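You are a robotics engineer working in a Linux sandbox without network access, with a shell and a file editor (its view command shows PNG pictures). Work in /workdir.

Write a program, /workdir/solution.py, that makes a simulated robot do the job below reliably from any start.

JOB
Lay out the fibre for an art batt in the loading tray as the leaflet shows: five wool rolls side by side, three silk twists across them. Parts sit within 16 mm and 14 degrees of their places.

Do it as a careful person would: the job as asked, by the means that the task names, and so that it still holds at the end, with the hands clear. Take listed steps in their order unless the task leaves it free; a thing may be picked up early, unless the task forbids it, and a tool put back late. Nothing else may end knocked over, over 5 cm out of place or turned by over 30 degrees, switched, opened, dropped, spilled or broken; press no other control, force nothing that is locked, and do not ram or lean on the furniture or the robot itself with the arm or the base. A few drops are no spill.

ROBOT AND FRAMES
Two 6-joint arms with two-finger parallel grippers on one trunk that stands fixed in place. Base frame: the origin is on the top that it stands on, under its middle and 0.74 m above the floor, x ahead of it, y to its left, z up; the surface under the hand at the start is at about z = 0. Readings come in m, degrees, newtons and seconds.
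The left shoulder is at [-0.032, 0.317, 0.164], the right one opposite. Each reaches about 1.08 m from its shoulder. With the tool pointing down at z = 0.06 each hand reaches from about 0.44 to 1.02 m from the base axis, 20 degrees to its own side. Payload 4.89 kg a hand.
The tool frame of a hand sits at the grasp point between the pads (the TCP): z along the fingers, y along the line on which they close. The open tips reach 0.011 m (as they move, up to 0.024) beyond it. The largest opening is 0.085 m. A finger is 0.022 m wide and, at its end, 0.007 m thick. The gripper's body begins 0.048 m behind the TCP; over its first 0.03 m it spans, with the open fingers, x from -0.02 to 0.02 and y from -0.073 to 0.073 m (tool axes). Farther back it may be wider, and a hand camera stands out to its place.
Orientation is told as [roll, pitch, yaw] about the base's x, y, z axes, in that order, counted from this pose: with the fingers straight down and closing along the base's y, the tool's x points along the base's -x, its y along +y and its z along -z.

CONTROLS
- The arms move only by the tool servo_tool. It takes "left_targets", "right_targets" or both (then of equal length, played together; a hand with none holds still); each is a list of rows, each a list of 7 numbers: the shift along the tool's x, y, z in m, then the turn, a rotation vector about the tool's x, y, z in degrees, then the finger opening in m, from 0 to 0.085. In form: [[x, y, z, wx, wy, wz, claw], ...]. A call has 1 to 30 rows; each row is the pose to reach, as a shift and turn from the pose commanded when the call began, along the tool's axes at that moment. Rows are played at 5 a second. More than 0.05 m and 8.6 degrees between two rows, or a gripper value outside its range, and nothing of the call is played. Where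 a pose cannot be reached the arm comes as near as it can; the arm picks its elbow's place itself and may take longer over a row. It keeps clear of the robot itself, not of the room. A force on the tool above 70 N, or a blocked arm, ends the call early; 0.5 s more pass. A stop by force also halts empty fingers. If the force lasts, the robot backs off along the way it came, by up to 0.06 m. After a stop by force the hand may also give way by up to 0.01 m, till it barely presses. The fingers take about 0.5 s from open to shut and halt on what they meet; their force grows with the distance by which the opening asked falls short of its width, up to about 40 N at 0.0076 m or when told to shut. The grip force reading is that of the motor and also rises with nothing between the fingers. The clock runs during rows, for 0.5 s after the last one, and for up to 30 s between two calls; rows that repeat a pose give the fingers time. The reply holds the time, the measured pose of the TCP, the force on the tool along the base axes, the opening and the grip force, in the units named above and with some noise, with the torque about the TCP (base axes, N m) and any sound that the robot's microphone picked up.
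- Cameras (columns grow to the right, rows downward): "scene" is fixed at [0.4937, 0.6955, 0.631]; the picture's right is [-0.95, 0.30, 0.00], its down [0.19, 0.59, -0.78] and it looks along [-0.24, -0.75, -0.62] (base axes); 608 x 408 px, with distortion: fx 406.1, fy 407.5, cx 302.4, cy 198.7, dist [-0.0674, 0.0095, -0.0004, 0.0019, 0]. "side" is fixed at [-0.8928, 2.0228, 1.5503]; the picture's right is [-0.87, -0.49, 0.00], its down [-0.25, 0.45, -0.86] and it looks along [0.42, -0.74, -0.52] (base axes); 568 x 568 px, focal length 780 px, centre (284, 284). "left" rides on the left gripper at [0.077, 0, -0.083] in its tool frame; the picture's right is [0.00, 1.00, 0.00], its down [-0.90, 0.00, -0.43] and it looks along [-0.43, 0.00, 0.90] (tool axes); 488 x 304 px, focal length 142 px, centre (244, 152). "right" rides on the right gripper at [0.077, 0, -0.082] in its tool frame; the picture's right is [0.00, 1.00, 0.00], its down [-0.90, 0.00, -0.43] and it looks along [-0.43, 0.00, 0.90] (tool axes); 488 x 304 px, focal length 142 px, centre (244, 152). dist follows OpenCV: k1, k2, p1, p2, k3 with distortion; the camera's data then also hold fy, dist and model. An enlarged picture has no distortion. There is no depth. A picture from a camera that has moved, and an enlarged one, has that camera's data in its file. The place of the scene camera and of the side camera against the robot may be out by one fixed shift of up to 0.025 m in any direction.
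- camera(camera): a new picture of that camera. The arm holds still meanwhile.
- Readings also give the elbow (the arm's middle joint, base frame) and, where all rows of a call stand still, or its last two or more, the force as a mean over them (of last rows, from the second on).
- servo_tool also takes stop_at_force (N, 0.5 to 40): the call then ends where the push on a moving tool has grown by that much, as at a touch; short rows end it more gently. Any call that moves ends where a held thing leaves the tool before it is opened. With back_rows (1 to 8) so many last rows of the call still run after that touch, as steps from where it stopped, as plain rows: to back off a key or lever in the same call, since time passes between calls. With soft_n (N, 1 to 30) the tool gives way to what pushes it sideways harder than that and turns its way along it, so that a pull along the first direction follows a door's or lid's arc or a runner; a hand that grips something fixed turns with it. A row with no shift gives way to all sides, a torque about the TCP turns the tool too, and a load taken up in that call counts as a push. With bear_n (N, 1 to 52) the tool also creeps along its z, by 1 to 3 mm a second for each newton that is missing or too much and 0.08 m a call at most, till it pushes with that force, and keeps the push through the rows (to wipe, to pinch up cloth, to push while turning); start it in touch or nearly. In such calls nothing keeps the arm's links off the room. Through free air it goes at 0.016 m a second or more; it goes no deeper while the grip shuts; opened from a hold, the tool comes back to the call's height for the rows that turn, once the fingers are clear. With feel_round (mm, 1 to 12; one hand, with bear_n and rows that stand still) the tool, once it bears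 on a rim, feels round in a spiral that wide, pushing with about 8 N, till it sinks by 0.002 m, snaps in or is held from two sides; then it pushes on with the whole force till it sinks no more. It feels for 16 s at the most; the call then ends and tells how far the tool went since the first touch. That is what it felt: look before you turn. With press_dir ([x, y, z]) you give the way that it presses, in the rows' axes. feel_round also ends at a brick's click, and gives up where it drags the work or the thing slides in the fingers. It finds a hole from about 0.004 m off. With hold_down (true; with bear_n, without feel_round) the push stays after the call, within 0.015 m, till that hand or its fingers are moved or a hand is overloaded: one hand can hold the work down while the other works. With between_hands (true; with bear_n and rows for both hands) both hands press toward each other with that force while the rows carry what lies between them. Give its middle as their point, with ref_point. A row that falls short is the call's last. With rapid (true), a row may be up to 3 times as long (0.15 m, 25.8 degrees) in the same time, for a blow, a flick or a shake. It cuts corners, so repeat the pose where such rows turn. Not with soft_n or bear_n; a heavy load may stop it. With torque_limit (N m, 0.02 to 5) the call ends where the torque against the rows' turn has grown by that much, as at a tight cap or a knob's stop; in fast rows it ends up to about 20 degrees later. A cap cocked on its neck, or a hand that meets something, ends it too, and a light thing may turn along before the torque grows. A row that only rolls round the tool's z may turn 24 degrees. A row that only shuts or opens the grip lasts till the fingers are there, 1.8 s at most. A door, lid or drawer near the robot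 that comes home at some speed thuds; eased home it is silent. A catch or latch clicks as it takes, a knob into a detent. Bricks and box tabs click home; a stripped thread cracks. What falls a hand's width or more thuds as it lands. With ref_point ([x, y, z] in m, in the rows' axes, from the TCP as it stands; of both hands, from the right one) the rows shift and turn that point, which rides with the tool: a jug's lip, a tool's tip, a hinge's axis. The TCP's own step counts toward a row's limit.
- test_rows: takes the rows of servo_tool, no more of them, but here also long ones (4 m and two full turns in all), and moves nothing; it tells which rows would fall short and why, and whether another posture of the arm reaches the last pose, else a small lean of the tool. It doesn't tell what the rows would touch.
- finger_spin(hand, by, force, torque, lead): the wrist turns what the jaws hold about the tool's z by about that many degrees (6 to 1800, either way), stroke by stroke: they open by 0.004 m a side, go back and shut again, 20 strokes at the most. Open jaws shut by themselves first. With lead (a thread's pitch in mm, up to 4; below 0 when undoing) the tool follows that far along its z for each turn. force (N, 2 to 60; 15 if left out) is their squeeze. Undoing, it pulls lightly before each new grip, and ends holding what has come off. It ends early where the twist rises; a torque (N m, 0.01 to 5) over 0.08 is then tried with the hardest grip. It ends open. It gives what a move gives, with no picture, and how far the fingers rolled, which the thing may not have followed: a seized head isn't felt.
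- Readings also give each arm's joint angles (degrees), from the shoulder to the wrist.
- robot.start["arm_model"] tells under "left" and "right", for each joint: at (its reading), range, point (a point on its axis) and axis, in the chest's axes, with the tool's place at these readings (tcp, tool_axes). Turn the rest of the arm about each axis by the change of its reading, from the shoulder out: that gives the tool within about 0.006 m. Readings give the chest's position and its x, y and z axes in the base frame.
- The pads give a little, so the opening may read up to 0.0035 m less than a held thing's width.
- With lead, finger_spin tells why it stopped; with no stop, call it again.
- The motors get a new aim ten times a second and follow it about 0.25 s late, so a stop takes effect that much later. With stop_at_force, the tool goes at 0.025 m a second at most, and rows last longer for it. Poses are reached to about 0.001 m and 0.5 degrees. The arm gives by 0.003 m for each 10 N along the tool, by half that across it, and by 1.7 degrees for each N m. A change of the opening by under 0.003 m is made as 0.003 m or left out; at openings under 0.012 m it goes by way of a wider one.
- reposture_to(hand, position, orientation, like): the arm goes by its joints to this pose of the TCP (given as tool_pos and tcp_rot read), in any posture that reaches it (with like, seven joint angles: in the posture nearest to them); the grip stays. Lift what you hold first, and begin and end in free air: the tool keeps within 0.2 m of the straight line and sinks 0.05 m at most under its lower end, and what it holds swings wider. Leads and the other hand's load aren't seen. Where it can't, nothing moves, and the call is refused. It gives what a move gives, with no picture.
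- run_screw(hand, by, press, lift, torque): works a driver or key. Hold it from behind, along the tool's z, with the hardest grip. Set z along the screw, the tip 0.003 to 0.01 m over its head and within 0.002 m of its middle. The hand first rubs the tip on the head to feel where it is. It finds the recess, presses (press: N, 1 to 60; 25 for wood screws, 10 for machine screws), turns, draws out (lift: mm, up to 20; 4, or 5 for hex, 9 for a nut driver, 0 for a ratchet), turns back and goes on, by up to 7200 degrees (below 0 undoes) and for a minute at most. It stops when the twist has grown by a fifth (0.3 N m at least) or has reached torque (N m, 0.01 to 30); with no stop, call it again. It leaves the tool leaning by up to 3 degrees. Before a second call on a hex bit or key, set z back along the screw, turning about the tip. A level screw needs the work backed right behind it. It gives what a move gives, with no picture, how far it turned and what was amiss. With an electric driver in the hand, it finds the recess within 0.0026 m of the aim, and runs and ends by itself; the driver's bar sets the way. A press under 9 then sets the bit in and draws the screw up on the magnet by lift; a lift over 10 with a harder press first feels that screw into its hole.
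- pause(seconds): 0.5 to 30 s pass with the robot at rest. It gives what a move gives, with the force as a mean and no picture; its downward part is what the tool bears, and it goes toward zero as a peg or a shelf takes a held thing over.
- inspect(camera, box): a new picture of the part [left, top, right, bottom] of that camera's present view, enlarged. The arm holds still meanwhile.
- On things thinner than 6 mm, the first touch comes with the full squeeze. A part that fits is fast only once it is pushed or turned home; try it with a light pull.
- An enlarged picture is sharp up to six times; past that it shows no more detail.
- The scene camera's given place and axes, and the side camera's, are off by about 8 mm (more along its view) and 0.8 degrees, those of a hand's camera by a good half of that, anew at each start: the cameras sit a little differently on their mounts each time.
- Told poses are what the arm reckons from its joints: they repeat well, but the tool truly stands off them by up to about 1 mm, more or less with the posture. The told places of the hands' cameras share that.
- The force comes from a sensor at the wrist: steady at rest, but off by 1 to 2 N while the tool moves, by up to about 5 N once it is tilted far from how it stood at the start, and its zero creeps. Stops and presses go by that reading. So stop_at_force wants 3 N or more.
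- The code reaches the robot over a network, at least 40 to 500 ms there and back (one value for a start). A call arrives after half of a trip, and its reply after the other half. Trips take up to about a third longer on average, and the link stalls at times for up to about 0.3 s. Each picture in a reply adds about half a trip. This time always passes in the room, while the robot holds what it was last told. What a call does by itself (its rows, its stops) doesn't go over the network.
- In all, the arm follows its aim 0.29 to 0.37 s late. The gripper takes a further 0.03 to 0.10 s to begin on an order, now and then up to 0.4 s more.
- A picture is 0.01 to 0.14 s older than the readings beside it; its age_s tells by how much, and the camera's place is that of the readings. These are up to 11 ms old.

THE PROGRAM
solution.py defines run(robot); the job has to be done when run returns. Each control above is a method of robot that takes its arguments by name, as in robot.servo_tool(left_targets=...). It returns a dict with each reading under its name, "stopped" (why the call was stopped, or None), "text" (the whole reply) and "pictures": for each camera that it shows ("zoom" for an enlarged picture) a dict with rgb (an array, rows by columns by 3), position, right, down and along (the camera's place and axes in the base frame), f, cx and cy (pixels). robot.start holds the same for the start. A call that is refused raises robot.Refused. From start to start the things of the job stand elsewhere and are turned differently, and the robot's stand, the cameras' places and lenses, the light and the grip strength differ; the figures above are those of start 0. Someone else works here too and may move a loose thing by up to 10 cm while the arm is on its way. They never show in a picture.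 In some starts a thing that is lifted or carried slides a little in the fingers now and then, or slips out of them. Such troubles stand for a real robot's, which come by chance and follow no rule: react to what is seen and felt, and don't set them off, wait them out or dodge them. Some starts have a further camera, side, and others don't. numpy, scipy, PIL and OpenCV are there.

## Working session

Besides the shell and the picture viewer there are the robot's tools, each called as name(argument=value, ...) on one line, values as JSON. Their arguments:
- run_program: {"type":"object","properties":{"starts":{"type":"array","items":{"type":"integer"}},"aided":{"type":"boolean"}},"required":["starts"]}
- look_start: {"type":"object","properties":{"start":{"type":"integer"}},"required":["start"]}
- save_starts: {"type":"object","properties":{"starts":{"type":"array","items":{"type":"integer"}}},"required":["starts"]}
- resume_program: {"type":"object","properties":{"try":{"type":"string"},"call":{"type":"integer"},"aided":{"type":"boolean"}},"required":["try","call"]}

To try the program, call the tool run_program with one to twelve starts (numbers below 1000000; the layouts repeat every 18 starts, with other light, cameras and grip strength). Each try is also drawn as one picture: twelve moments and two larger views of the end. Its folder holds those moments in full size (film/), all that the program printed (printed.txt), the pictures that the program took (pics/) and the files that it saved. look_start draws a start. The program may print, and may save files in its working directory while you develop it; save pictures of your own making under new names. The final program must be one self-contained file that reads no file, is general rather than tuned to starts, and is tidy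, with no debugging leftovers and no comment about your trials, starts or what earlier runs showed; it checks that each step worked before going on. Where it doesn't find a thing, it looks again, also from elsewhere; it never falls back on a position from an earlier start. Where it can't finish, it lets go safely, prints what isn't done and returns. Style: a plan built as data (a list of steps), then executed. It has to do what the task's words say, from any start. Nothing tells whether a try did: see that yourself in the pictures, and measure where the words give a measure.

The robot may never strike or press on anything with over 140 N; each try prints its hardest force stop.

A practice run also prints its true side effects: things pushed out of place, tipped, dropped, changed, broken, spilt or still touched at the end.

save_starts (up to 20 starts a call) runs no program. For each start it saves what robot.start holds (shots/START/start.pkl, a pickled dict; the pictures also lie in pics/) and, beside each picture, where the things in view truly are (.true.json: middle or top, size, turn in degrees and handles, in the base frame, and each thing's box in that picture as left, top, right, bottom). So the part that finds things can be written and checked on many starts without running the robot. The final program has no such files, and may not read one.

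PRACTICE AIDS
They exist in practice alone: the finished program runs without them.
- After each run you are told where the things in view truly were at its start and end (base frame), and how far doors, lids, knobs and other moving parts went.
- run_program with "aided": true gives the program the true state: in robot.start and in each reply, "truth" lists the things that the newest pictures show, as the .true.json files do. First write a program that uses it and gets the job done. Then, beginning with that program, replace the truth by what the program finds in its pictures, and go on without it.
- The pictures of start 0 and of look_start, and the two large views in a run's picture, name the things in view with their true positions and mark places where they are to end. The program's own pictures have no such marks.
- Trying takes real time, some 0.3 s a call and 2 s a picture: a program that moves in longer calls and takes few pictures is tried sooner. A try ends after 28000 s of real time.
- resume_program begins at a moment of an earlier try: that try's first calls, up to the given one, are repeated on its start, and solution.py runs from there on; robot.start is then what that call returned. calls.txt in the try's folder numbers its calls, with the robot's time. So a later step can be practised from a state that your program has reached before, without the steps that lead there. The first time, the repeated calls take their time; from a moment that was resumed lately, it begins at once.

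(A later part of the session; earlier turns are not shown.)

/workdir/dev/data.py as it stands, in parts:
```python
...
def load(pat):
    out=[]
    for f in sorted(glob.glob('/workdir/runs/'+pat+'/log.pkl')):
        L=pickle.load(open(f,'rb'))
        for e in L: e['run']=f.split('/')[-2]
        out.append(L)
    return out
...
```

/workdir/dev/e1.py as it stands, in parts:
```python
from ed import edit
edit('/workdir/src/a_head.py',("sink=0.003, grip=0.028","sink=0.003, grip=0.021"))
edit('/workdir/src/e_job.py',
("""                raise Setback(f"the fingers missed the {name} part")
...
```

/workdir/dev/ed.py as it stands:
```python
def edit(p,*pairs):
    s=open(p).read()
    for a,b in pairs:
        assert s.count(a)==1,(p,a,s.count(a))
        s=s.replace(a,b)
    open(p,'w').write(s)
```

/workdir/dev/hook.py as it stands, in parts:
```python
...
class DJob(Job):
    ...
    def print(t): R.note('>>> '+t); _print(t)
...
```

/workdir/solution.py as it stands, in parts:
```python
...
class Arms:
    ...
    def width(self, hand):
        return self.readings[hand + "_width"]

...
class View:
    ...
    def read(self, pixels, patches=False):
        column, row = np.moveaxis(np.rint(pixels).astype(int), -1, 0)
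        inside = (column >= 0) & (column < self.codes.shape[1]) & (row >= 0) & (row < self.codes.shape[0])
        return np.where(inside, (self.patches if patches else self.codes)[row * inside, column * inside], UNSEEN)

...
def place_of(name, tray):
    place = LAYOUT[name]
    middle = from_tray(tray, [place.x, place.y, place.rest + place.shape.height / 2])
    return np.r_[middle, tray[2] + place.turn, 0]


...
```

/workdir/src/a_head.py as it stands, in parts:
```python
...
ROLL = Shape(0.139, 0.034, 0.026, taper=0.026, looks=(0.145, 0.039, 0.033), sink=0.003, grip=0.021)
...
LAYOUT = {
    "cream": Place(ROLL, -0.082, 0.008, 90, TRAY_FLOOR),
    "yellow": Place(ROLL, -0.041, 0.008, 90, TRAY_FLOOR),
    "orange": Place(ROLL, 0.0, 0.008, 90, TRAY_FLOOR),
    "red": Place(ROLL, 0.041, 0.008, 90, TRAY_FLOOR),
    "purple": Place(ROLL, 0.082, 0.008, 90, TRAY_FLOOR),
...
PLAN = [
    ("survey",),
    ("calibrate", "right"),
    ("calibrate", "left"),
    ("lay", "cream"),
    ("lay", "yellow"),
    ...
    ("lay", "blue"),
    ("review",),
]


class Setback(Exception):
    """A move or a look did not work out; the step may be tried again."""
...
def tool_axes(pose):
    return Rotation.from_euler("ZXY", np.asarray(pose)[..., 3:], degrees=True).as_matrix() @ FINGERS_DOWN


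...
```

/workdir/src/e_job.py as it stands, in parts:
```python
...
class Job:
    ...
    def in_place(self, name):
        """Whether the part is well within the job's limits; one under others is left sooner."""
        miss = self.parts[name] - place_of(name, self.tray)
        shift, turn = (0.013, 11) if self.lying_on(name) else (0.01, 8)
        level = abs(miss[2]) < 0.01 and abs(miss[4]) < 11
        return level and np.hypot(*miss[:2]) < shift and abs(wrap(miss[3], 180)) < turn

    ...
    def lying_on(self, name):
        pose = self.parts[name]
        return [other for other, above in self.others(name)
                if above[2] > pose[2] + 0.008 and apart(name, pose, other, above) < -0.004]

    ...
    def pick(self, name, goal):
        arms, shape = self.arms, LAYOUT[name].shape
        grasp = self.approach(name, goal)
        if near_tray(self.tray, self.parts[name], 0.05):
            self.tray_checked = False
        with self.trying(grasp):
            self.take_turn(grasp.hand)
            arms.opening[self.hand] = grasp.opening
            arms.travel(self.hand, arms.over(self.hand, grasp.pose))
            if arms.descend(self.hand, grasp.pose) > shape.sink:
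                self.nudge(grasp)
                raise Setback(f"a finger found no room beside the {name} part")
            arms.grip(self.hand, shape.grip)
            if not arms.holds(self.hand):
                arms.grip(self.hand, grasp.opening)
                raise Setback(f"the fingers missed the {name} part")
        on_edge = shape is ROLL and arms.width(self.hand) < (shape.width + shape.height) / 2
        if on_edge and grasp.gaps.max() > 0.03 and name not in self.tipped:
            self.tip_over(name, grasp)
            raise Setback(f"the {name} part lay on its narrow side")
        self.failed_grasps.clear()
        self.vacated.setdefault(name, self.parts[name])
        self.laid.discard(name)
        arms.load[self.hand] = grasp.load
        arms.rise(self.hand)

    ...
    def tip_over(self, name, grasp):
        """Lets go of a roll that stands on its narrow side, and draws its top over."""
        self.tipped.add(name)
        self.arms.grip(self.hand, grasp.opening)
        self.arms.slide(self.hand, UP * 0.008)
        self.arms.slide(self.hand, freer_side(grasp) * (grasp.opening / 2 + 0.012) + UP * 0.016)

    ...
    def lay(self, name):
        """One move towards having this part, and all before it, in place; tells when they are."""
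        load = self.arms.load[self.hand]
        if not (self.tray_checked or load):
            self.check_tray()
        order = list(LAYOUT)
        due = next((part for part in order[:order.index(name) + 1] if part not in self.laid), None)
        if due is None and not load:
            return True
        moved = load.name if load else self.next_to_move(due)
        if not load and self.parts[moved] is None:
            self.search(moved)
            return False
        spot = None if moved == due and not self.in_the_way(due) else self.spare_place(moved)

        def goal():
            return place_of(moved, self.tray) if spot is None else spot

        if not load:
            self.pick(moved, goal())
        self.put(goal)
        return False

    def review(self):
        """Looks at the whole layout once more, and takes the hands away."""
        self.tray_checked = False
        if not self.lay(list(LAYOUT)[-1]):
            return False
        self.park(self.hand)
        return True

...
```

run_program(starts=[57,58,59,60,62,63,64,66], aided=true)

```text
start 57: the program ran to its end; ended at 440 s after 411 calls; force stops 0; side effects: none; picture: runs/016_start57/film.png
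truly, at the start (base frame, m): white loading tray middle [0.417, -0.078, 0.017], turned -81.0 degrees; cream wool roll middle [0.4, 0.174, 0.019], turned 8.0 degrees; yellow wool roll middle [0.428, -0.304, 0.019], turned -6.0 degrees; orange wool roll middle [0.432, 0.33, 0.019], turned 0.0 degrees; red wool roll middle [0.449, -0.457, 0.02], turned -156.0 degrees; purple wool roll middle [0.327, 0.255, 0.019], turned 6.0 degrees; teal silk twist middle [0.295, -0.367, 0.014], turned -91.0 degrees; pink silk twist middle [0.075, 0.247, 0.008], turned -63.0 degrees; blue silk twist middle [0.23, -0.353, 0.014], turned -97.0 degrees; second fibre tray middle [0.349, -0.37, 0.007], turned -93.0 degrees; art batt leaflet middle [0.644, -0.049, 0.133], turned -92.0 degrees; first fibre tray middle [0.357, 0.255, 0.007], turned -90.0 degrees
truly, at the end (base frame, m): white loading tray middle [0.417, -0.08, 0.017], turned -81.0 degrees; cream wool roll middle [0.412, 0.006, 0.027], turned 9.0 degrees; yellow wool roll middle [0.42, -0.034, 0.027], turned 9.0 degrees; orange wool roll middle [0.427, -0.077, 0.027], turned 9.0 degrees; red wool roll middle [0.431, -0.111, 0.027], turned -171.0 degrees; purple wool roll middle [0.438, -0.159, 0.027], turned 8.0 degrees; teal silk twist middle [0.386, -0.085, 0.048], turned -81.0 degrees; pink silk twist middle [0.425, -0.079, 0.048], turned -82.0 degrees; blue silk twist middle [0.465, -0.076, 0.048], turned -81.0 degrees
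lay: fault
lay: fault
All eight parts lie in their places.

start 58: the program ran to its end; ended at 464 s after 419 calls; force stops 0; side effects: none; picture: runs/016_start58/film.png
truly, at the start (base frame, m): white loading tray middle [0.363, -0.054, 0.017], turned 49.0 degrees; cream wool roll middle [0.458, 0.208, 0.019], turned 65.0 degrees; yellow wool roll middle [0.418, -0.304, 0.02], turned 33.0 degrees; orange wool roll middle [0.432, 0.33, 0.019], turned 0.0 degrees; red wool roll middle [0.386, -0.446, 0.019], turned 39.0 degrees; purple wool roll middle [0.327, 0.255, 0.019], turned 6.0 degrees; teal silk twist middle [0.273, -0.392, 0.014], turned -79.0 degrees; pink silk twist middle [0.076, 0.182, 0.008], turned 74.0 degrees; blue silk twist middle [0.208, -0.392, 0.014], turned -85.0 degrees; art batt leaflet middle [0.64, -0.055, 0.133], turned -90.0 degrees; second fibre tray middle [0.328, -0.384, 0.007], turned -81.0 degrees; first fibre tray middle [0.357, 0.255, 0.007], turned -90.0 degrees
truly, at the end (base frame, m): white loading tray middle [0.364, -0.052, 0.017], turned 49.0 degrees; cream wool roll middle [0.302, -0.11, 0.027], turned -41.0 degrees; yellow wool roll middle [0.33, -0.079, 0.027], turned -41.0 degrees; orange wool roll middle [0.357, -0.049, 0.027], turned -41.0 degrees; red wool roll middle [0.379, -0.023, 0.027], turned -41.0 degrees; purple wool roll middle [0.411, 0.015, 0.027], turned -41.0 degrees; teal silk twist middle [0.387, -0.073, 0.048], turned -132.0 degrees; pink silk twist middle [0.358, -0.046, 0.048], turned 49.0 degrees; blue silk twist middle [0.329, -0.017, 0.048], turned -130.0 degrees
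lay: fault
lay: fault
All eight parts lie in their places.

start 59: the program ran to its end; ended at 548 s after 434 calls; force stops 0; side effects: none; picture: runs/016_start59/film.png
truly, at the start (base frame, m): white loading tray middle [0.312, -0.033, 0.017], turned 176.0 degrees; cream wool roll middle [0.441, 0.237, 0.019], turned 93.0 degrees; yellow wool roll middle [0.44, -0.338, 0.02], turned -70.0 degrees; orange wool roll middle [0.42, 0.366, 0.019], turned 0.0 degrees; red wool roll middle [0.398, -0.473, 0.019], turned -167.0 degrees; purple wool roll middle [0.315, 0.29, 0.019], turned 6.0 degrees; teal silk twist middle [0.27, -0.405, 0.014], turned -86.0 degrees; pink silk twist middle [0.21, 0.29, 0.014], turned -91.0 degrees; blue silk twist middle [0.205, -0.398, 0.014], turned -92.0 degrees; art batt leaflet middle [0.638, -0.079, 0.133], turned -92.0 degrees; second fibre tray middle [0.325, -0.403, 0.007], turned -88.0 degrees
truly, at the end (base frame, m): white loading tray middle [0.31, -0.033, 0.017], turned 176.0 degrees; cream wool roll middle [0.394, -0.047, 0.027], turned 85.0 degrees; yellow wool roll middle [0.353, -0.044, 0.027], turned -94.0 degrees; orange wool roll middle [0.31, -0.039, 0.027], turned 85.0 degrees; red wool roll middle [0.276, -0.039, 0.027], turned -95.0 degrees; purple wool roll middle [0.229, -0.036, 0.027], turned 86.0 degrees; teal silk twist middle [0.313, -0.002, 0.048], turned 175.0 degrees; pink silk twist middle [0.309, -0.041, 0.048], turned -4.0 degrees; blue silk twist middle [0.307, -0.081, 0.048], turned -4.0 degrees
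lay: fault
lay: fault
lay: the blue part is not where it was
All eight parts lie in their places.

start 60: the program ran to its end; ended at 1043 s after 660 calls; force stops 0; side effects: none; picture: runs/016_start60/film.png
truly, at the start (base frame, m): white loading tray middle [0.299, -0.057, 0.017], turned -171.0 degrees; cream wool roll middle [0.382, 0.23, 0.019], turned -6.0 degrees; yellow wool roll middle [0.382, -0.245, 0.019], turned -3.0 degrees; orange wool roll middle [0.382, 0.38, 0.019], turned 0.0 degrees; red wool roll middle [0.397, -0.373, 0.019], turned 14.0 degrees; purple wool roll middle [0.264, 0.342, 0.019], turned 87.0 degrees; teal silk twist middle [0.252, -0.315, 0.014], turned -88.0 degrees; pink silk twist middle [0.033, 0.215, 0.008], turned -126.0 degrees; blue silk twist middle [0.037, -0.227, 0.008], turned 80.0 degrees; art batt leaflet middle [0.59, -0.005, 0.133], turned -90.0 degrees; second fibre tray middle [0.307, -0.315, 0.007], turned -90.0 degrees
truly, at the end (base frame, m): white loading tray middle [0.297, -0.058, 0.017], turned -171.0 degrees; cream wool roll middle [0.382, -0.053, 0.027], turned -81.0 degrees; yellow wool roll middle [0.341, -0.058, 0.027], turned -81.0 degrees; orange wool roll middle [0.302, -0.066, 0.027], turned -81.0 degrees; red wool roll middle [0.268, -0.073, 0.027], turned -82.0 degrees; purple wool roll middle [0.217, -0.077, 0.027], turned 98.0 degrees; teal silk twist middle [0.292, -0.029, 0.048], turned -174.0 degrees; pink silk twist middle [0.297, -0.066, 0.048], turned -171.0 degrees; blue silk twist middle [0.277, -0.164, 0.01], turned 9.0 degrees
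lay: fault
lay: fault
lay: a finger found no room beside the blue part
lay: a finger found no room beside the blue part
lay: a finger found no room beside the blue part
lay: a finger found no room beside the blue part
lay: a finger found no room beside the blue part
lay: a finger found no room beside the blue part
lay: a finger found no room beside the blue part
lay: the fingers missed the blue part
lay: a finger found no room beside the blue part
Stopped at 'lay blue'. Not in place: blue.

start 62: the program ran to its end; ended at 427 s after 397 calls; force stops 0; side effects: none; picture: runs/016_start62/film.png
truly, at the start (base frame, m): white loading tray middle [0.387, -0.062, 0.017], turned -2.0 degrees; cream wool roll middle [0.432, 0.23, 0.019], turned -6.0 degrees; yellow wool roll middle [0.418, -0.281, 0.019], turned 180.0 degrees; orange wool roll middle [0.437, 0.41, 0.019], turned -176.0 degrees; red wool roll middle [0.414, -0.37, 0.019], turned 162.0 degrees; purple wool roll middle [0.327, 0.305, 0.019], turned 6.0 degrees; teal silk twist middle [0.3, -0.323, 0.014], turned -88.0 degrees; pink silk twist middle [0.222, 0.305, 0.014], turned -91.0 degrees; blue silk twist middle [0.235, -0.312, 0.014], turned -94.0 degrees; second fibre tray middle [0.355, -0.323, 0.007], turned -90.0 degrees; art batt leaflet middle [0.645, 0.017, 0.133], turned -90.0 degrees
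truly, at the end (base frame, m): white loading tray middle [0.389, -0.062, 0.017], turned -2.0 degrees; cream wool roll middle [0.303, -0.056, 0.027], turned -93.0 degrees; yellow wool roll middle [0.348, -0.051, 0.027], turned -93.0 degrees; orange wool roll middle [0.39, -0.054, 0.027], turned -92.0 degrees; red wool roll middle [0.424, -0.056, 0.027], turned 88.0 degrees; purple wool roll middle [0.47, -0.057, 0.027], turned 87.0 degrees; teal silk twist middle [0.384, -0.093, 0.048], turned -3.0 degrees; pink silk twist middle [0.389, -0.053, 0.048], turned -3.0 degrees; blue silk twist middle [0.392, -0.013, 0.048], turned -3.0 degrees
lay: a finger found no room beside the cream part
lay: fault
lay: fault
lay: the blue part is not where it was
All eight parts lie in their places.

start 63: the program ran to its end; ended at 463 s after 311 calls; force stops 0; side effects: none; picture: runs/016_start63/film.png
truly, at the start (base frame, m): white loading tray middle [0.381, 0.048, 0.017], turned 90.0 degrees; cream wool roll middle [0.425, 0.269, 0.019], turned -4.0 degrees; yellow wool roll middle [0.414, -0.251, 0.019], turned -17.0 degrees; orange wool roll middle [0.419, 0.419, 0.019], turned 2.0 degrees; red wool roll middle [0.416, -0.365, 0.019], turned 121.0 degrees; purple wool roll middle [0.317, 0.34, 0.019], turned 8.0 degrees; teal silk twist middle [0.272, -0.288, 0.014], turned -102.0 degrees; pink silk twist middle [0.212, 0.335, 0.014], turned -89.0 degrees; blue silk twist middle [0.211, -0.263, 0.014], turned -108.0 degrees; second fibre tray middle [0.325, -0.301, 0.007], turned -104.0 degrees; art batt leaflet middle [0.639, -0.043, 0.133], turned -90.0 degrees
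truly, at the end (base frame, m): white loading tray middle [0.381, 0.047, 0.017], turned 90.0 degrees; cream wool roll middle [0.374, -0.035, 0.027], turned 0.0 degrees; yellow wool roll middle [0.373, 0.004, 0.027], turned 0.0 degrees; orange wool roll middle [0.374, 0.044, 0.027], turned 1.0 degrees; red wool roll middle [0.373, 0.09, 0.027], turned -180.0 degrees; purple wool roll middle [0.372, 0.13, 0.027], turned 0.0 degrees; teal silk twist middle [0.412, 0.048, 0.048], turned -89.0 degrees; pink silk twist middle [0.373, 0.049, 0.048], turned -89.0 degrees; blue silk twist middle [0.332, 0.046, 0.048], turned -90.0 degrees
lay: fault
lay: fault
All eight parts lie in their places.

start 64: the program ran to its end; ended at 505 s after 417 calls; force stops 0; side effects: none; picture: runs/016_start64/film.png
truly, at the start (base frame, m): white loading tray middle [0.285, -0.088, 0.017], turned -3.0 degrees; cream wool roll middle [0.432, 0.18, 0.019], turned -6.0 degrees; yellow wool roll middle [0.392, -0.288, 0.019], turned -3.0 degrees; orange wool roll middle [0.432, 0.33, 0.019], turned 0.0 degrees; red wool roll middle [0.371, -0.428, 0.019], turned 47.0 degrees; purple wool roll middle [0.327, 0.255, 0.019], turned 6.0 degrees; teal silk twist middle [0.262, -0.357, 0.014], turned -88.0 degrees; pink silk twist middle [0.11, 0.262, 0.008], turned 119.0 degrees; blue silk twist middle [0.193, -0.325, 0.014], turned 79.0 degrees; second fibre tray middle [0.317, -0.357, 0.007], turned -90.0 degrees; art batt leaflet middle [0.644, -0.033, 0.133], turned -89.0 degrees
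truly, at the end (base frame, m): white loading tray middle [0.285, -0.088, 0.017], turned -4.0 degrees; cream wool roll middle [0.198, -0.075, 0.027], turned -94.0 degrees; yellow wool roll middle [0.243, -0.078, 0.027], turned 86.0 degrees; orange wool roll middle [0.284, -0.081, 0.027], turned 86.0 degrees; red wool roll middle [0.321, -0.083, 0.027], turned 90.0 degrees; purple wool roll middle [0.368, -0.083, 0.027], turned 87.0 degrees; teal silk twist middle [0.283, -0.12, 0.048], turned 176.0 degrees; pink silk twist middle [0.285, -0.08, 0.048], turned -4.0 degrees; blue silk twist middle [0.288, -0.04, 0.048], turned -4.0 degrees
lay: fault
lay: fault
All eight parts lie in their places.

start 66: the program ran to its end; ended at 422 s after 389 calls; force stops 0; side effects: none; picture: runs/016_start66/film.png
truly, at the start (base frame, m): white loading tray middle [0.356, 0.044, 0.017], turned -44.0 degrees; cream wool roll middle [0.383, 0.272, 0.019], turned -9.0 degrees; yellow wool roll middle [0.409, -0.205, 0.019], turned -5.0 degrees; orange wool roll middle [0.418, 0.447, 0.019], turned 2.0 degrees; red wool roll middle [0.351, -0.321, 0.019], turned 117.0 degrees; purple wool roll middle [0.316, 0.368, 0.019], turned 8.0 degrees; teal silk twist middle [0.277, -0.271, 0.014], turned -90.0 degrees; pink silk twist middle [0.211, 0.364, 0.014], turned -89.0 degrees; blue silk twist middle [0.212, -0.26, 0.014], turned -96.0 degrees; art batt leaflet middle [0.635, -0.006, 0.133], turned -92.0 degrees; second fibre tray middle [0.332, -0.273, 0.007], turned -92.0 degrees
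truly, at the end (base frame, m): white loading tray middle [0.357, 0.044, 0.017], turned -44.0 degrees; cream wool roll middle [0.301, 0.11, 0.027], turned 46.0 degrees; yellow wool roll middle [0.33, 0.082, 0.027], turned 45.0 degrees; orange wool roll middle [0.361, 0.051, 0.027], turned 46.0 degrees; red wool roll middle [0.386, 0.027, 0.027], turned 45.0 degrees; purple wool roll middle [0.421, -0.008, 0.027], turned -134.0 degrees; teal silk twist middle [0.333, 0.022, 0.048], turned -44.0 degrees; pink silk twist middle [0.362, 0.049, 0.048], turned -45.0 degrees; blue silk twist middle [0.389, 0.08, 0.048], turned -45.0 degrees
lay: fault
lay: fault
All eight parts lie in their places.
```

```bash
cd /workdir && grep -n -E "blue|FAULT|bl" runs/016_start60/notes.txt | cut -c1-165 | tail -50 | grep -v check; grep -n -B3 -A3 "no room" runs/016_start62/notes.txt | cut -c1-165
```

```text
16:[106 p24 t178] FAULT part orange [-0.09091078 -0.04165609  0.          0.34310341  0.        ]
26:[160 p34 t261] FAULT tray [ 7.91918106e-02 -6.13612128e-03  1.62290222e+01]
43:[226 p48 t361] FAULT drop teal at [ 2.7200e-01 -2.0900e-01  1.0200e-01  6.6229e+01  1.0000e-02  2.0423e+01]
50:[258 p56 t405] FAULT miss teal [ 0.01870078  0.02712685  0.         11.45801771  0.          0.        ]
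65:[352 p74 t554] grasp blue right at [ 0.037 -0.228  0.008] c1.8 yaw80 roll0 pitch30 off0 gaps[49 49] err(-1.2 -0.3 -0.0|-0.2 sl0.0/0)
67:[361 p75 t569]   held blue w0.0125 [ 1.2 -0.8 26.2  0.  29.3]  err(-1.5 -1.2 0.0|-0.1 sl-0.7/0)
68:[363 p75 t574] FAULT drop blue at [ 2.6800e-01 -1.2300e-01  1.0200e-01  2.1762e+01 -9.0000e-03  2.9464e+01]
71:[377 p79 t593] grasp blue right at [ 0.277 -0.167  0.008] c15.8 yaw9 roll0 pitch0 off30 gaps[ 2 12] err(-0.6 -1.6 -1.0|0.5 sl-0.0/29)
74:[383 p79 t604] >>> lay: a finger found no room beside the blue part
76:[398 p83 t627] grasp blue left at [ 0.278 -0.166  0.008] c20.1 yaw9 roll0 pitch0 off45 gaps[ 1 12] err(1.1 -1.6 -1.0|-0.1 sl-0.0/31)
79:[404 p83 t638] >>> lay: a finger found no room beside the blue part
81:[451 p97 t710] grasp blue right at [ 0.277 -0.166  0.008] c19.2 yaw189 roll0 pitch-0 off-45 gaps[14  0] err(0.3 -1.0 -1.0|0.2 sl-0.0/32)
84:[457 p97 t720] >>> lay: a finger found no room beside the blue part
86:[476 p101 t752] grasp blue left at [ 0.279 -0.167  0.014] c24.0 yaw-171 roll0 pitch-0 off-45 gaps[10  1] err(1.3 -2.1 5.0|0.2 sl-0.0/32)
89:[482 p101 t763] >>> lay: a finger found no room beside the blue part
91:[497 p105 t785] grasp blue right at [ 0.277 -0.167  0.008] c23.2 yaw9 roll0 pitch10 off44 gaps[ 1 15] err(-0.7 -1.6 -1.0|-0.4 sl0.0/32)
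94:[503 p105 t796] >>> lay: a finger found no room beside the blue part
96:[548 p119 t861] grasp blue left at [ 0.277 -0.167  0.008] c28.1 yaw8 roll0 pitch10 off44 gaps[ 1 11] err(0.1 -1.7 -1.0|-0.9 sl-0.0/32)
99:[554 p119 t872] >>> lay: a finger found no room beside the blue part
101:[571 p123 t898] grasp blue right at [ 0.278 -0.166  0.008] c28.2 yaw189 roll0 pitch-10 off-44 gaps[11  0] err(0.6 -1.0 -1.0|0.2 sl-0.0/32)
104:[577 p123 t909] >>> lay: a finger found no room beside the blue part
106:[596 p127 t942] grasp blue left at [ 0.282 -0.167  0.014] c30.6 yaw-171 roll0 pitch-10 off-44 gaps[10  2] err(5.0 -2.7 5.0|-0.3 sl0.0/32)
109:[604 p127 t957] >>> lay: the fingers missed the blue part
111:[651 p141 t1026] grasp blue right at [ 0.276 -0.166  0.008] c29.3 yaw9 roll0 pitch-10 off30 gaps[ 0 13] err(-1.1 -1.9 -2.0|-0.2 sl-0.0/57)
114:[657 p141 t1037] >>> lay: a finger found no room beside the blue part
115:[660 p141 t1043] >>> Stopped at 'lay blue'. Not in place: blue.
13-[102 p24 t117] stop stopped in row 11 (right hand): the force on the tool changed by as much as was asked; the commanded pose now lies on the row's li
14-[102 p24 t117]   descend short 8.8
15-[104 p24 t119] stop stopped in row 9 (right hand): the force on the tool changed by as much as was asked; the commanded pose now lies on the row's lin
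16:[104 p24 t119] >>> lay: a finger found no room beside the cream part
17-[111 p26 t124]   check cr(-1 -7 0|-0)
18-[117 p28 t129] grasp yellow right at [ 0.416 -0.281  0.019] c0.8 yaw-0 roll0 pitch-0 off0 gaps[43 43] err(2.0 -0.2 -0.0|-0.4 sl0.0/0)
19-[123 p28 t136]   descend short -0.3
```

View /workdir/runs/016_start60/film.png

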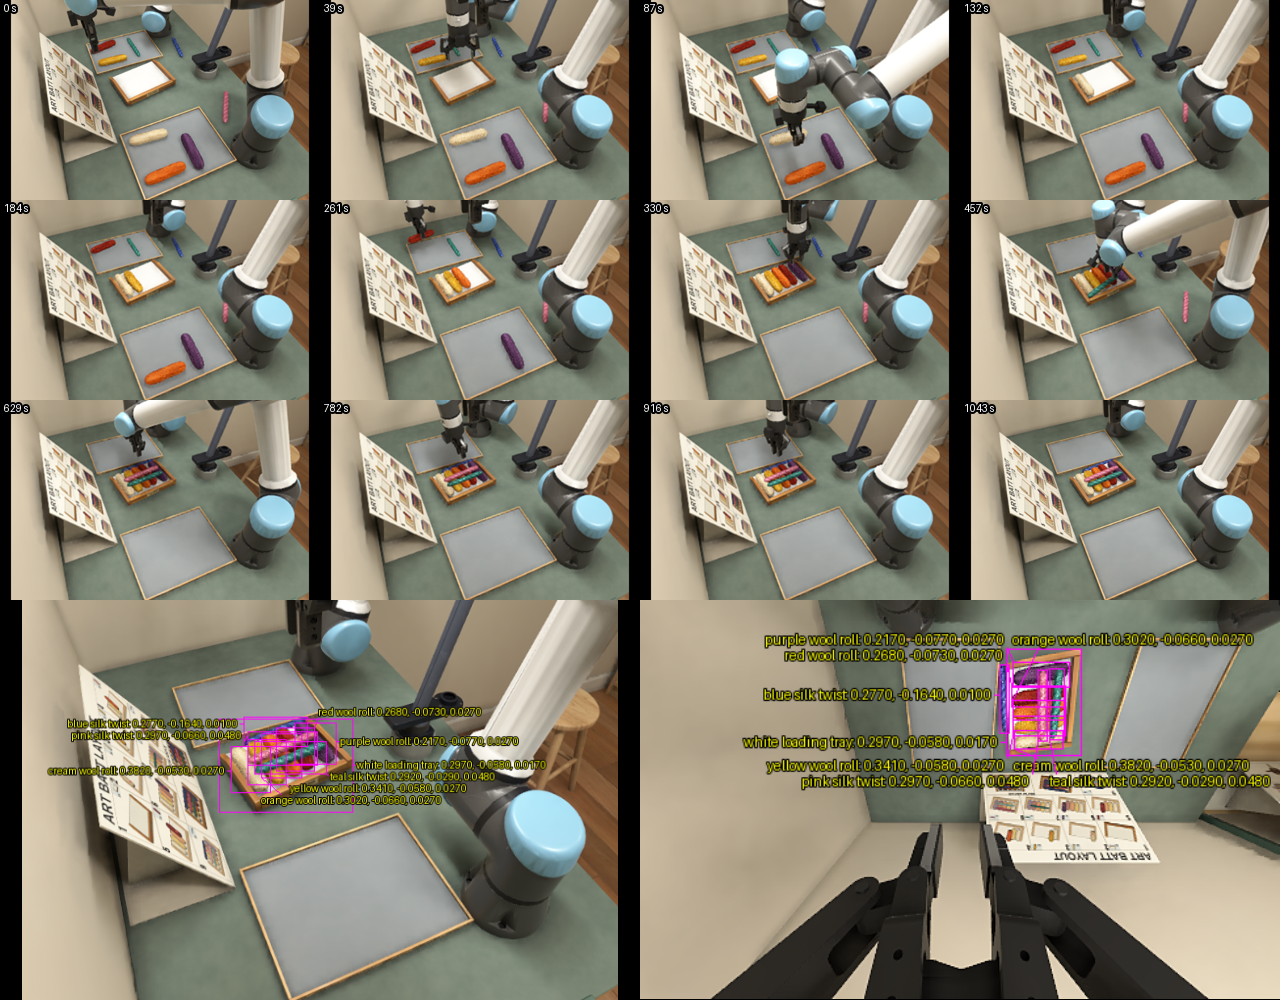

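```bash
cd /workdir/dev && grep -l "slipped out" ../runs/*/printed.txt; python summ.py '016_*' | grep -v -E "FAULT|fault|check|short" | cut -c1-170; cat > t_slide.py <<'E'
from lab import *
for f in sorted(glob.glob('/workdir/runs/0[01][0-9]_start*/log.pkl')):
    try: L=pickle.load(open(f,'rb'))
    except Exception: continue
    prev=None
    for i,e in enumerate(L):
        if e.get('tag')!='check_load' or not e.get('truth'): prev=None; continue
        n=e['load'][0]; r=e['read']; h=e['cam']
        tool=np.r_[r[h+'_tool_pos'],Rotation.from_euler("xyz",r[h+"_tcp_rot"],degrees=True).as_euler("ZXY",degrees=True)]
        t=e['truth'][n]; p=np.r_[(t['centre']-tool[:3])@tool_axes(tool)*1e3,t['tilt']]
        ref=np.r_[e['load'][1][:3]*1e3,0] if prev is None else prev
        if np.abs(p-ref)[:3].max()>(5 if prev is None else 2.5): print(f[14:25],i,n,'first' if prev is None else 'later',ref,p)
        prev=p
E
python t_slide.py
```

```text
../runs/009_start36/printed.txt
../runs/009_start39/printed.txt
../runs/010_start37/printed.txt
../runs/010_start38/printed.txt
      cr(-5 1 -0|-0) ye(-4 2 -0|-0) or(-4 3 -0|-1) re(-8 1 -0|1) pu(-1 1 -0|-1) te(0 2 -0|0) pi(-0 1 -0|-0) bl(2 1 -0|0)
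      cr(-3 -0 -0|0) ye(-2 -2 0|1) or(-3 -0 0|-1) re(-9 -2 0|-1) pu(-1 0 -0|-0) te(-0 0 -0|-0) pi(1 0 -0|-0) bl(4 0 -0|1)
     [374 p78 t472] >>> lay: the blue part is not where it was
      cr(-4 0 -0|-1) ye(-2 1 0|0) or(-1 -1 -0|-1) re(-6 1 0|1) pu(-1 -0 -0|1) te(0 1 -0|-0) pi(0 -0 -0|-0) bl(-1 0 -0|-0)
     [383 p79 t604] >>> lay: a finger found no room beside the blue part
     [404 p83 t638] >>> lay: a finger found no room beside the blue part
     [457 p97 t720] >>> lay: a finger found no room beside the blue part
     [482 p101 t763] >>> lay: a finger found no room beside the blue part
     [503 p105 t796] >>> lay: a finger found no room beside the blue part
     [554 p119 t872] >>> lay: a finger found no room beside the blue part
     [577 p123 t909] >>> lay: a finger found no room beside the blue part
     [604 p127 t957] >>> lay: the fingers missed the blue part
     [657 p141 t1037] >>> lay: a finger found no room beside the blue part
     [660 p141 t1043] >>> Stopped at 'lay blue'. Not in place: blue.
      cr(-3 1 0|-0) ye(-2 -1 0|-0) or(-4 1 -0|0) re(-9 2 0|-1) pu(0 -2 0|-1) te(1 2 -0|-3) pi(2 -1 -0|0) bl!(35 54 -34|0)
     [104 p24 t119] >>> lay: a finger found no room beside the cream part
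     [339 p70 t368] >>> lay: the blue part is not where it was
      cr(-4 -7 -0|0) ye(-2 1 0|-1) or(-3 -0 -0|-2) re(-6 -1 -0|1) pu(-3 -1 -0|-1) te(-3 1 -0|-0) pi(-0 1 -0|-0) bl(1 1 -0|-1)
      cr(1 -1 -0|1) ye(-2 -0 -0|1) or(-4 -1 0|2) re(-2 0 6|6) pu(1 0 -0|-0) te(1 1 -0|1) pi(4 -1 -0|1) bl(-1 0 -0|1)
      cr(-7 -1 0|-0) ye(-2 -1 0|-0) or(-3 0 0|1) re(-5 0 0|2) pu(1 2 -0|1) te(1 0 -0|-1) pi(0 0 -0|-1) bl(1 -0 -0|-0)
      cr(-6 1 0|0) ye(-5 1 -0|-1) or(-4 -0 0|2) re(-8 -1 -0|-1) pu(-1 -2 -0|0) te(-2 -0 -0|0) pi(0 -1 -0|-1) bl(-4 0 -0|0)
008_start36 18 cream first [ 0.   0.  19.9  0. ] [-6.2 -0.2 28.3  0. ]
008_start36 24 cream first [ 0.   0.  20.2  0. ] [-2.5  0.7 30.2  4. ]
008_start36 42 cream first [ 0.   0.  20.4  0. ] [ 2.2 -0.  26.4  4. ]
008_start36 52 cream first [ 0.   0.  20.4  0. ] [ 3.5 -0.9 30.   0. ]
008_start36 57 cream first [ 0.   0.  20.3  0. ] [-3.7  0.7 29.9  0. ]
008_start36 62 cream first [ 0.   0.  20.2  0. ] [-3.9 -0.2 29.1  0. ]
008_start37 12 cream first [ 0.   0.  19.9  0. ] [-2.9  0.  28.7  0. ]
009_start36 77 teal first [ 0.   0.  18.9  0. ] [-4.1  0.4 25.3  2. ]
009_start36 97 teal first [ 0.   0.  18.9  0. ] [ 3.7  0.4 24.9  3. ]
009_start38 31 red later [ 0.4  0.6 20.3  0. ] [ 1.7  0.4 25.   1. ]
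009_start39 31 red later [ 0.3 -0.  19.6  1. ] [ 1.8  0.1 24.   1. ]
009_start39 43 teal later [-1.7  0.  19.5  0. ] [-2.5  0.2 22.1  9. ]
010_start40 30 red first [ 0.   0.  19.9  0. ] [ 0.1  0.8 13.7  1. ]
010_start41 31 red later [-0.3 -0.7 19.3  1. ] [-0.4  0.1 22.1  1. ]
010_start41 37 purple later [ 0.  -0.1 20.1  1. ] [ 0.2 -0.5 25.   0. ]
013_start49 37 purple later [ 1.3  0.2 22.6  0. ] [-0.4  0.3 27.5  3. ]
013_start52 31 red later [-0.7  0.7 19.8  1. ] [-0.5 -0.2 23.1  2. ]
014_start56 68 teal first [-15.    0.   18.9   0. ] [-11.9  -0.2  13.    5. ]
016_start57 63 pink first [ 0.   0.  18.9  0. ] [ 1.3  0.  12.   6. ]
016_start58 32 orange later [-1.9  0.3 19.8  1. ] [-2.4  0.7 23.9  2. ]
016_start59 36 orange first [ 0.   0.  19.9  0. ] [ 0.1  0.5 14.3  6. ]
016_start66 31 cream first [ 0.   0.  19.9  0. ] [-1.5 -0.7 25.1  4. ]
```

```bash
cd /workdir && cat > dev/e2.py <<'E'
from ed import edit
edit('/workdir/src/e_job.py',
('''        """Whether the part is well within the job's limits; one under others is left sooner."""
        miss = self.parts[name] - place_of(name, self.tray)
        shift, turn = (0.013, 11) if self.lying_on(name) else (0.01, 8)
''','''        """Whether the part is well within the job's limits; one that later parts hem in is left sooner."""
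        miss = self.parts[name] - place_of(name, self.tray)
        hemmed_in = self.laid.intersection(ORDER[ORDER.index(name) + 1:])
        shift, turn = (0.013, 11) if hemmed_in else (0.01, 8)
'''),
('''        order = list(LAYOUT)
        due = next((part for part in order[:order.index(name) + 1] if''','''        due = next((part for part in ORDER[:ORDER.index(name) + 1] if'''),
("self.lay(list(LAYOUT)[-1])","self.lay(ORDER[-1])"),
("""        on_edge = shape is ROLL and arms.width(self.hand) < (shape.width + shape.height) / 2
        if on_edge and grasp.gaps.max() > 0.03 and name not in self.tipped:
            self.tip_over(name, grasp)
            raise Setback(f"the {name} part lay on its narrow side")
""","""            on_edge = shape is ROLL and arms.width(self.hand) < (shape.width + shape.height) / 2
            if on_edge and grasp.gaps.max() > 0.03 and name not in self.tipped:
                self.tip_over(name, grasp)
                raise Setback(f"the {name} part lay on its narrow side")
"""))
edit('/workdir/src/a_head.py',
('''    ("review",),
]
''','''    ("review",),
]
ORDER = [step[1] for step in PLAN if step[0] == "lay"]
'''))
E
cd dev && python e2.py && cd .. && cat src/*.py > solution.py && python -c "import solution" && (python -m pyflakes solution.py || true); awk 'length>120' solution.py; python - <<'E'
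import ast,re,collections
s=open('/workdir/solution.py').read(); t=ast.parse(s)
names=set()
for n in ast.walk(t):
    if isinstance(n,(ast.FunctionDef,ast.ClassDef)): names.add(n.name)
    if isinstance(n,ast.alias): names.add((n.asname or n.name))
    if isinstance(n,ast.Name) and isinstance(n.ctx,ast.Store): names.add(n.id)
    if isinstance(n,ast.arg): names.add(n.arg)
c=collections.Counter(re.findall(r'\w+',s)); print([n for n in names if c[n]<2])
E
cat > dev/chk.py <<'E'
import sys,re,numpy as np
P=dict(cream=(-82,8,90,27),yellow=(-41,8,90,27),orange=(0,8,90,27),red=(41,8,90,27),purple=(82,8,90,27),teal=(0,-32,0,48),pink=(0,8,0,48),blue=(0,48,0,48))
for line in sys.stdin:
    w=line.split()
    if not w: continue
    v=np.array(w[1:],float).reshape(-1,4); t=v[0]; a=np.radians(t[3]); R=np.array([[np.cos(a),-np.sin(a)],[np.sin(a),np.cos(a)]])
    e=[(np.linalg.norm((p[:2]-t[:2])@R-q[:2]),abs(p[2]-q[3]),abs((p[3]-t[3]-q[2]+90)%180-90)) for p,q in zip(v[1:],P.values())]
    print(w[0],len(e),'worst mm %.1f z %.0f deg %.0f'%tuple(np.max(e,0)))
E
```

```text
['run']
python3.13: No module named pyflakes
```

run_program(starts=[108,109,110,111,112,113,114,115,116])

```text
start 108: the program ran to its end; ended at 357 s after 308 calls; force stops 0; side effects: none; picture: runs/017_start108/film.png
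truly, at the start (base frame, m): white loading tray middle [0.329, -0.086, 0.017], turned -4.0 degrees; cream wool roll middle [0.432, 0.18, 0.019], turned -6.0 degrees; yellow wool roll middle [0.432, -0.303, 0.019], turned 96.0 degrees; orange wool roll middle [0.425, 0.35, 0.019], turned 13.0 degrees; red wool roll middle [0.378, -0.441, 0.019], turned -7.0 degrees; purple wool roll middle [0.327, 0.255, 0.019], turned 6.0 degrees; teal silk twist middle [0.274, -0.394, 0.014], turned -89.0 degrees; pink silk twist middle [0.047, 0.198, 0.008], turned 103.0 degrees; blue silk twist middle [0.232, -0.348, 0.014], turned -93.0 degrees; second fibre tray middle [0.352, -0.356, 0.007], turned -89.0 degrees; art batt leaflet middle [0.648, -0.167, 0.133], turned -90.0 degrees
truly, at the end (base frame, m): white loading tray middle [0.329, -0.086, 0.017], turned -4.0 degrees; cream wool roll middle [0.246, -0.075, 0.027], turned 87.0 degrees; yellow wool roll middle [0.286, -0.075, 0.027], turned 86.0 degrees; orange wool roll middle [0.327, -0.078, 0.027], turned 86.0 degrees; red wool roll middle [0.362, -0.081, 0.027], turned 87.0 degrees; purple wool roll middle [0.411, -0.084, 0.027], turned 86.0 degrees; teal silk twist middle [0.328, -0.119, 0.048], turned 176.0 degrees; pink silk twist middle [0.329, -0.078, 0.048], turned -3.0 degrees; blue silk twist middle [0.33, -0.039, 0.048], turned -3.0 degrees
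All eight parts lie in their places.

start 109: the program ran to its end; ended at 429 s after 341 calls; force stops 0; side effects: none; picture: runs/017_start109/film.png
truly, at the start (base frame, m): white loading tray middle [0.326, -0.055, 0.017], turned 157.0 degrees; cream wool roll middle [0.439, 0.224, 0.019], turned 85.0 degrees; yellow wool roll middle [0.432, -0.295, 0.019], turned -3.0 degrees; orange wool roll middle [0.432, 0.33, 0.019], turned 0.0 degrees; red wool roll middle [0.435, -0.433, 0.02], turned -55.0 degrees; purple wool roll middle [0.327, 0.255, 0.019], turned 6.0 degrees; teal silk twist middle [0.302, -0.365, 0.014], turned -88.0 degrees; pink silk twist middle [0.088, 0.217, 0.008], turned 85.0 degrees; blue silk twist middle [0.175, -0.345, 0.008], turned 92.0 degrees; art batt leaflet middle [0.64, -0.055, 0.133], turned -90.0 degrees; second fibre tray middle [0.357, -0.365, 0.007], turned -90.0 degrees; first fibre tray middle [0.357, 0.255, 0.007], turned -90.0 degrees
truly, at the end (base frame, m): white loading tray middle [0.326, -0.055, 0.017], turned 157.0 degrees; cream wool roll middle [0.401, -0.095, 0.027], turned 67.0 degrees; yellow wool roll middle [0.363, -0.08, 0.027], turned 67.0 degrees; orange wool roll middle [0.326, -0.062, 0.027], turned 67.0 degrees; red wool roll middle [0.289, -0.048, 0.027], turned -113.0 degrees; purple wool roll middle [0.248, -0.029, 0.027], turned 68.0 degrees; teal silk twist middle [0.336, -0.024, 0.048], turned -22.0 degrees; pink silk twist middle [0.327, -0.064, 0.048], turned 158.0 degrees; blue silk twist middle [0.305, -0.099, 0.048], turned 158.0 degrees
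lay: the blue part has slipped out
All eight parts lie in their places.

start 110: the program ran to its end; ended at 389 s after 310 calls; force stops 0; side effects: none; picture: runs/017_start110/film.png
truly, at the start (base frame, m): white loading tray middle [0.316, 0.042, 0.017], turned 32.0 degrees; cream wool roll middle [0.412, 0.317, 0.019], turned -10.0 degrees; yellow wool roll middle [0.39, -0.206, 0.019], turned -5.0 degrees; orange wool roll middle [0.423, 0.467, 0.019], turned -4.0 degrees; red wool roll middle [0.401, -0.299, 0.019], turned 1.0 degrees; purple wool roll middle [0.313, 0.399, 0.019], turned 2.0 degrees; teal silk twist middle [0.258, -0.273, 0.014], turned -90.0 degrees; pink silk twist middle [0.208, 0.407, 0.014], turned -95.0 degrees; blue silk twist middle [0.192, -0.245, 0.014], turned -86.0 degrees; first fibre tray middle [0.343, 0.397, 0.007], turned -94.0 degrees; second fibre tray middle [0.313, -0.274, 0.007], turned -92.0 degrees
truly, at the end (base frame, m): white loading tray middle [0.316, 0.043, 0.017], turned 32.0 degrees; cream wool roll middle [0.239, 0.001, 0.027], turned 122.0 degrees; yellow wool roll middle [0.272, 0.025, 0.027], turned -57.0 degrees; orange wool roll middle [0.31, 0.049, 0.027], turned -58.0 degrees; red wool roll middle [0.339, 0.067, 0.027], turned -58.0 degrees; purple wool roll middle [0.381, 0.092, 0.027], turned -58.0 degrees; teal silk twist middle [0.334, 0.016, 0.048], turned -148.0 degrees; pink silk twist middle [0.311, 0.049, 0.048], turned -148.0 degrees; blue silk twist middle [0.291, 0.085, 0.048], turned -148.0 degrees
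All eight parts lie in their places.

start 111: the program ran to its end; ended at 334 s after 304 calls; force stops 0; side effects: none; picture: runs/017_start111/film.png
truly, at the start (base frame, m): white loading tray middle [0.417, -0.078, 0.017], turned -81.0 degrees; cream wool roll middle [0.4, 0.174, 0.019], turned 8.0 degrees; yellow wool roll middle [0.428, -0.304, 0.019], turned -6.0 degrees; orange wool roll middle [0.432, 0.33, 0.019], turned 0.0 degrees; red wool roll middle [0.449, -0.457, 0.02], turned -156.0 degrees; purple wool roll middle [0.327, 0.255, 0.019], turned 6.0 degrees; teal silk twist middle [0.295, -0.367, 0.014], turned -91.0 degrees; pink silk twist middle [0.075, 0.247, 0.008], turned -63.0 degrees; blue silk twist middle [0.23, -0.353, 0.014], turned -97.0 degrees; art batt leaflet middle [0.644, -0.049, 0.133], turned -92.0 degrees; second fibre tray middle [0.349, -0.37, 0.007], turned -93.0 degrees; first fibre tray middle [0.357, 0.255, 0.007], turned -90.0 degrees
truly, at the end (base frame, m): white loading tray middle [0.417, -0.077, 0.017], turned -81.0 degrees; cream wool roll middle [0.412, 0.009, 0.027], turned 9.0 degrees; yellow wool roll middle [0.417, -0.031, 0.027], turned 9.0 degrees; orange wool roll middle [0.424, -0.074, 0.027], turned 9.0 degrees; red wool roll middle [0.43, -0.113, 0.027], turned -171.0 degrees; purple wool roll middle [0.438, -0.157, 0.027], turned 9.0 degrees; teal silk twist middle [0.385, -0.08, 0.048], turned -82.0 degrees; pink silk twist middle [0.425, -0.075, 0.048], turned -82.0 degrees; blue silk twist middle [0.464, -0.067, 0.048], turned -81.0 degrees
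All eight parts lie in their places.

start 112: the program ran to its end; ended at 371 s after 304 calls; force stops 0; side effects: none; picture: runs/017_start112/film.png
truly, at the start (base frame, m): white loading tray middle [0.363, -0.054, 0.017], turned 49.0 degrees; cream wool roll middle [0.458, 0.208, 0.019], turned 65.0 degrees; yellow wool roll middle [0.418, -0.304, 0.02], turned 33.0 degrees; orange wool roll middle [0.432, 0.33, 0.019], turned 0.0 degrees; red wool roll middle [0.386, -0.446, 0.019], turned 39.0 degrees; purple wool roll middle [0.327, 0.255, 0.019], turned 6.0 degrees; teal silk twist middle [0.273, -0.392, 0.014], turned -79.0 degrees; pink silk twist middle [0.076, 0.182, 0.008], turned 74.0 degrees; blue silk twist middle [0.208, -0.392, 0.014], turned -85.0 degrees; art batt leaflet middle [0.64, -0.055, 0.133], turned -90.0 degrees; second fibre tray middle [0.328, -0.384, 0.007], turned -81.0 degrees
truly, at the end (base frame, m): white loading tray middle [0.365, -0.051, 0.017], turned 49.0 degrees; cream wool roll middle [0.304, -0.109, 0.027], turned -42.0 degrees; yellow wool roll middle [0.33, -0.079, 0.027], turned -41.0 degrees; orange wool roll middle [0.359, -0.047, 0.027], turned -41.0 degrees; red wool roll middle [0.384, -0.017, 0.027], turned -41.0 degrees; purple wool roll middle [0.413, 0.014, 0.027], turned -41.0 degrees; teal silk twist middle [0.387, -0.07, 0.048], turned -131.0 degrees; pink silk twist middle [0.357, -0.045, 0.048], turned 49.0 degrees; blue silk twist middle [0.33, -0.017, 0.048], turned -131.0 degrees
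All eight parts lie in their places.

start 113: the program ran to its end; ended at 361 s after 302 calls; force stops 0; side effects: none; picture: runs/017_start113/film.png
truly, at the start (base frame, m): white loading tray middle [0.312, -0.033, 0.017], turned 176.0 degrees; cream wool roll middle [0.441, 0.237, 0.019], turned 93.0 degrees; yellow wool roll middle [0.44, -0.338, 0.02], turned -70.0 degrees; orange wool roll middle [0.42, 0.366, 0.019], turned 0.0 degrees; red wool roll middle [0.398, -0.473, 0.019], turned -167.0 degrees; purple wool roll middle [0.315, 0.29, 0.019], turned 6.0 degrees; teal silk twist middle [0.27, -0.405, 0.014], turned -86.0 degrees; pink silk twist middle [0.21, 0.29, 0.014], turned -91.0 degrees; blue silk twist middle [0.205, -0.398, 0.014], turned -92.0 degrees; art batt leaflet middle [0.638, -0.079, 0.133], turned -92.0 degrees; second fibre tray middle [0.325, -0.403, 0.007], turned -88.0 degrees
truly, at the end (base frame, m): white loading tray middle [0.311, -0.033, 0.017], turned 176.0 degrees; cream wool roll middle [0.397, -0.048, 0.027], turned 85.0 degrees; yellow wool roll middle [0.353, -0.045, 0.027], turned -94.0 degrees; orange wool roll middle [0.313, -0.042, 0.027], turned 85.0 degrees; red wool roll middle [0.274, -0.038, 0.027], turned -94.0 degrees; purple wool roll middle [0.23, -0.036, 0.027], turned 86.0 degrees; teal silk twist middle [0.316, -0.001, 0.048], turned 176.0 degrees; pink silk twist middle [0.31, -0.041, 0.048], turned -5.0 degrees; blue silk twist middle [0.306, -0.082, 0.048], turned -4.0 degrees
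All eight parts lie in their places.

start 114: the program ran to its end; ended at 357 s after 302 calls; force stops 0; side effects: none; picture: runs/017_start114/film.png
truly, at the start (base frame, m): white loading tray middle [0.299, -0.057, 0.017], turned -171.0 degrees; cream wool roll middle [0.382, 0.23, 0.019], turned -6.0 degrees; yellow wool roll middle [0.382, -0.245, 0.019], turned -3.0 degrees; orange wool roll middle [0.382, 0.38, 0.019], turned 0.0 degrees; red wool roll middle [0.397, -0.373, 0.019], turned 14.0 degrees; purple wool roll middle [0.264, 0.342, 0.019], turned 87.0 degrees; teal silk twist middle [0.252, -0.315, 0.014], turned -88.0 degrees; pink silk twist middle [0.033, 0.215, 0.008], turned -126.0 degrees; blue silk twist middle [0.037, -0.227, 0.008], turned 80.0 degrees; art batt leaflet middle [0.59, -0.005, 0.133], turned -90.0 degrees; second fibre tray middle [0.307, -0.315, 0.007], turned -90.0 degrees
truly, at the end (base frame, m): white loading tray middle [0.297, -0.058, 0.017], turned -171.0 degrees; cream wool roll middle [0.383, -0.053, 0.027], turned -81.0 degrees; yellow wool roll middle [0.342, -0.057, 0.027], turned -80.0 degrees; orange wool roll middle [0.301, -0.066, 0.027], turned -81.0 degrees; red wool roll middle [0.258, -0.072, 0.027], turned 99.0 degrees; purple wool roll middle [0.219, -0.078, 0.027], turned 99.0 degrees; teal silk twist middle [0.295, -0.025, 0.048], turned -171.0 degrees; pink silk twist middle [0.296, -0.066, 0.048], turned -170.0 degrees; blue silk twist middle [0.308, -0.104, 0.048], turned 9.0 degrees
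All eight parts lie in their places.

start 115: the program ran to its end; ended at 352 s after 308 calls; force stops 0; side effects: none; picture: runs/017_start115/film.png
truly, at the start (base frame, m): white loading tray middle [0.281, -0.038, 0.017], turned -15.0 degrees; cream wool roll middle [0.381, 0.177, 0.019], turned 172.0 degrees; yellow wool roll middle [0.403, -0.27, 0.019], turned 173.0 degrees; orange wool roll middle [0.432, 0.33, 0.019], turned 0.0 degrees; red wool roll middle [0.401, -0.412, 0.019], turned 112.0 degrees; purple wool roll middle [0.327, 0.255, 0.019], turned 6.0 degrees; teal silk twist middle [0.298, -0.364, 0.014], turned -90.0 degrees; pink silk twist middle [0.103, 0.184, 0.008], turned 105.0 degrees; blue silk twist middle [0.214, -0.384, 0.014], turned 74.0 degrees; art batt leaflet middle [0.642, -0.074, 0.133], turned -90.0 degrees; second fibre tray middle [0.353, -0.366, 0.007], turned -92.0 degrees; first fibre tray middle [0.357, 0.255, 0.007], turned -90.0 degrees
truly, at the end (base frame, m): white loading tray middle [0.281, -0.038, 0.017], turned -15.0 degrees; cream wool roll middle [0.2, -0.008, 0.027], turned -106.0 degrees; yellow wool roll middle [0.241, -0.018, 0.027], turned -105.0 degrees; orange wool roll middle [0.28, -0.03, 0.027], turned 75.0 degrees; red wool roll middle [0.314, -0.038, 0.027], turned 75.0 degrees; purple wool roll middle [0.362, -0.051, 0.027], turned 75.0 degrees; teal silk twist middle [0.27, -0.068, 0.048], turned -15.0 degrees; pink silk twist middle [0.282, -0.03, 0.048], turned -15.0 degrees; blue silk twist middle [0.294, 0.009, 0.048], turned -16.0 degrees
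All eight parts lie in their places.

start 116: the program ran to its end; ended at 435 s after 304 calls; force stops 0; side effects: none; picture: runs/017_start116/film.png
truly, at the start (base frame, m): white loading tray middle [0.387, -0.062, 0.017], turned -2.0 degrees; cream wool roll middle [0.432, 0.23, 0.019], turned -6.0 degrees; yellow wool roll middle [0.418, -0.281, 0.019], turned 180.0 degrees; orange wool roll middle [0.437, 0.41, 0.019], turned -176.0 degrees; red wool roll middle [0.414, -0.37, 0.019], turned 162.0 degrees; purple wool roll middle [0.327, 0.305, 0.019], turned 6.0 degrees; teal silk twist middle [0.3, -0.323, 0.014], turned -88.0 degrees; pink silk twist middle [0.222, 0.305, 0.014], turned -91.0 degrees; blue silk twist middle [0.235, -0.312, 0.014], turned -94.0 degrees; first fibre tray middle [0.357, 0.305, 0.007], turned -90.0 degrees; second fibre tray middle [0.355, -0.323, 0.007], turned -90.0 degrees
truly, at the end (base frame, m): white loading tray middle [0.387, -0.061, 0.017], turned -2.0 degrees; cream wool roll middle [0.304, -0.052, 0.027], turned -92.0 degrees; yellow wool roll middle [0.346, -0.05, 0.027], turned -91.0 degrees; orange wool roll middle [0.385, -0.053, 0.027], turned -93.0 degrees; red wool roll middle [0.427, -0.055, 0.027], turned 88.0 degrees; purple wool roll middle [0.468, -0.057, 0.027], turned 88.0 degrees; teal silk twist middle [0.383, -0.093, 0.048], turned -2.0 degrees; pink silk twist middle [0.388, -0.054, 0.048], turned -2.0 degrees; blue silk twist middle [0.39, -0.013, 0.048], turned 178.0 degrees
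All eight parts lie in their places.
```

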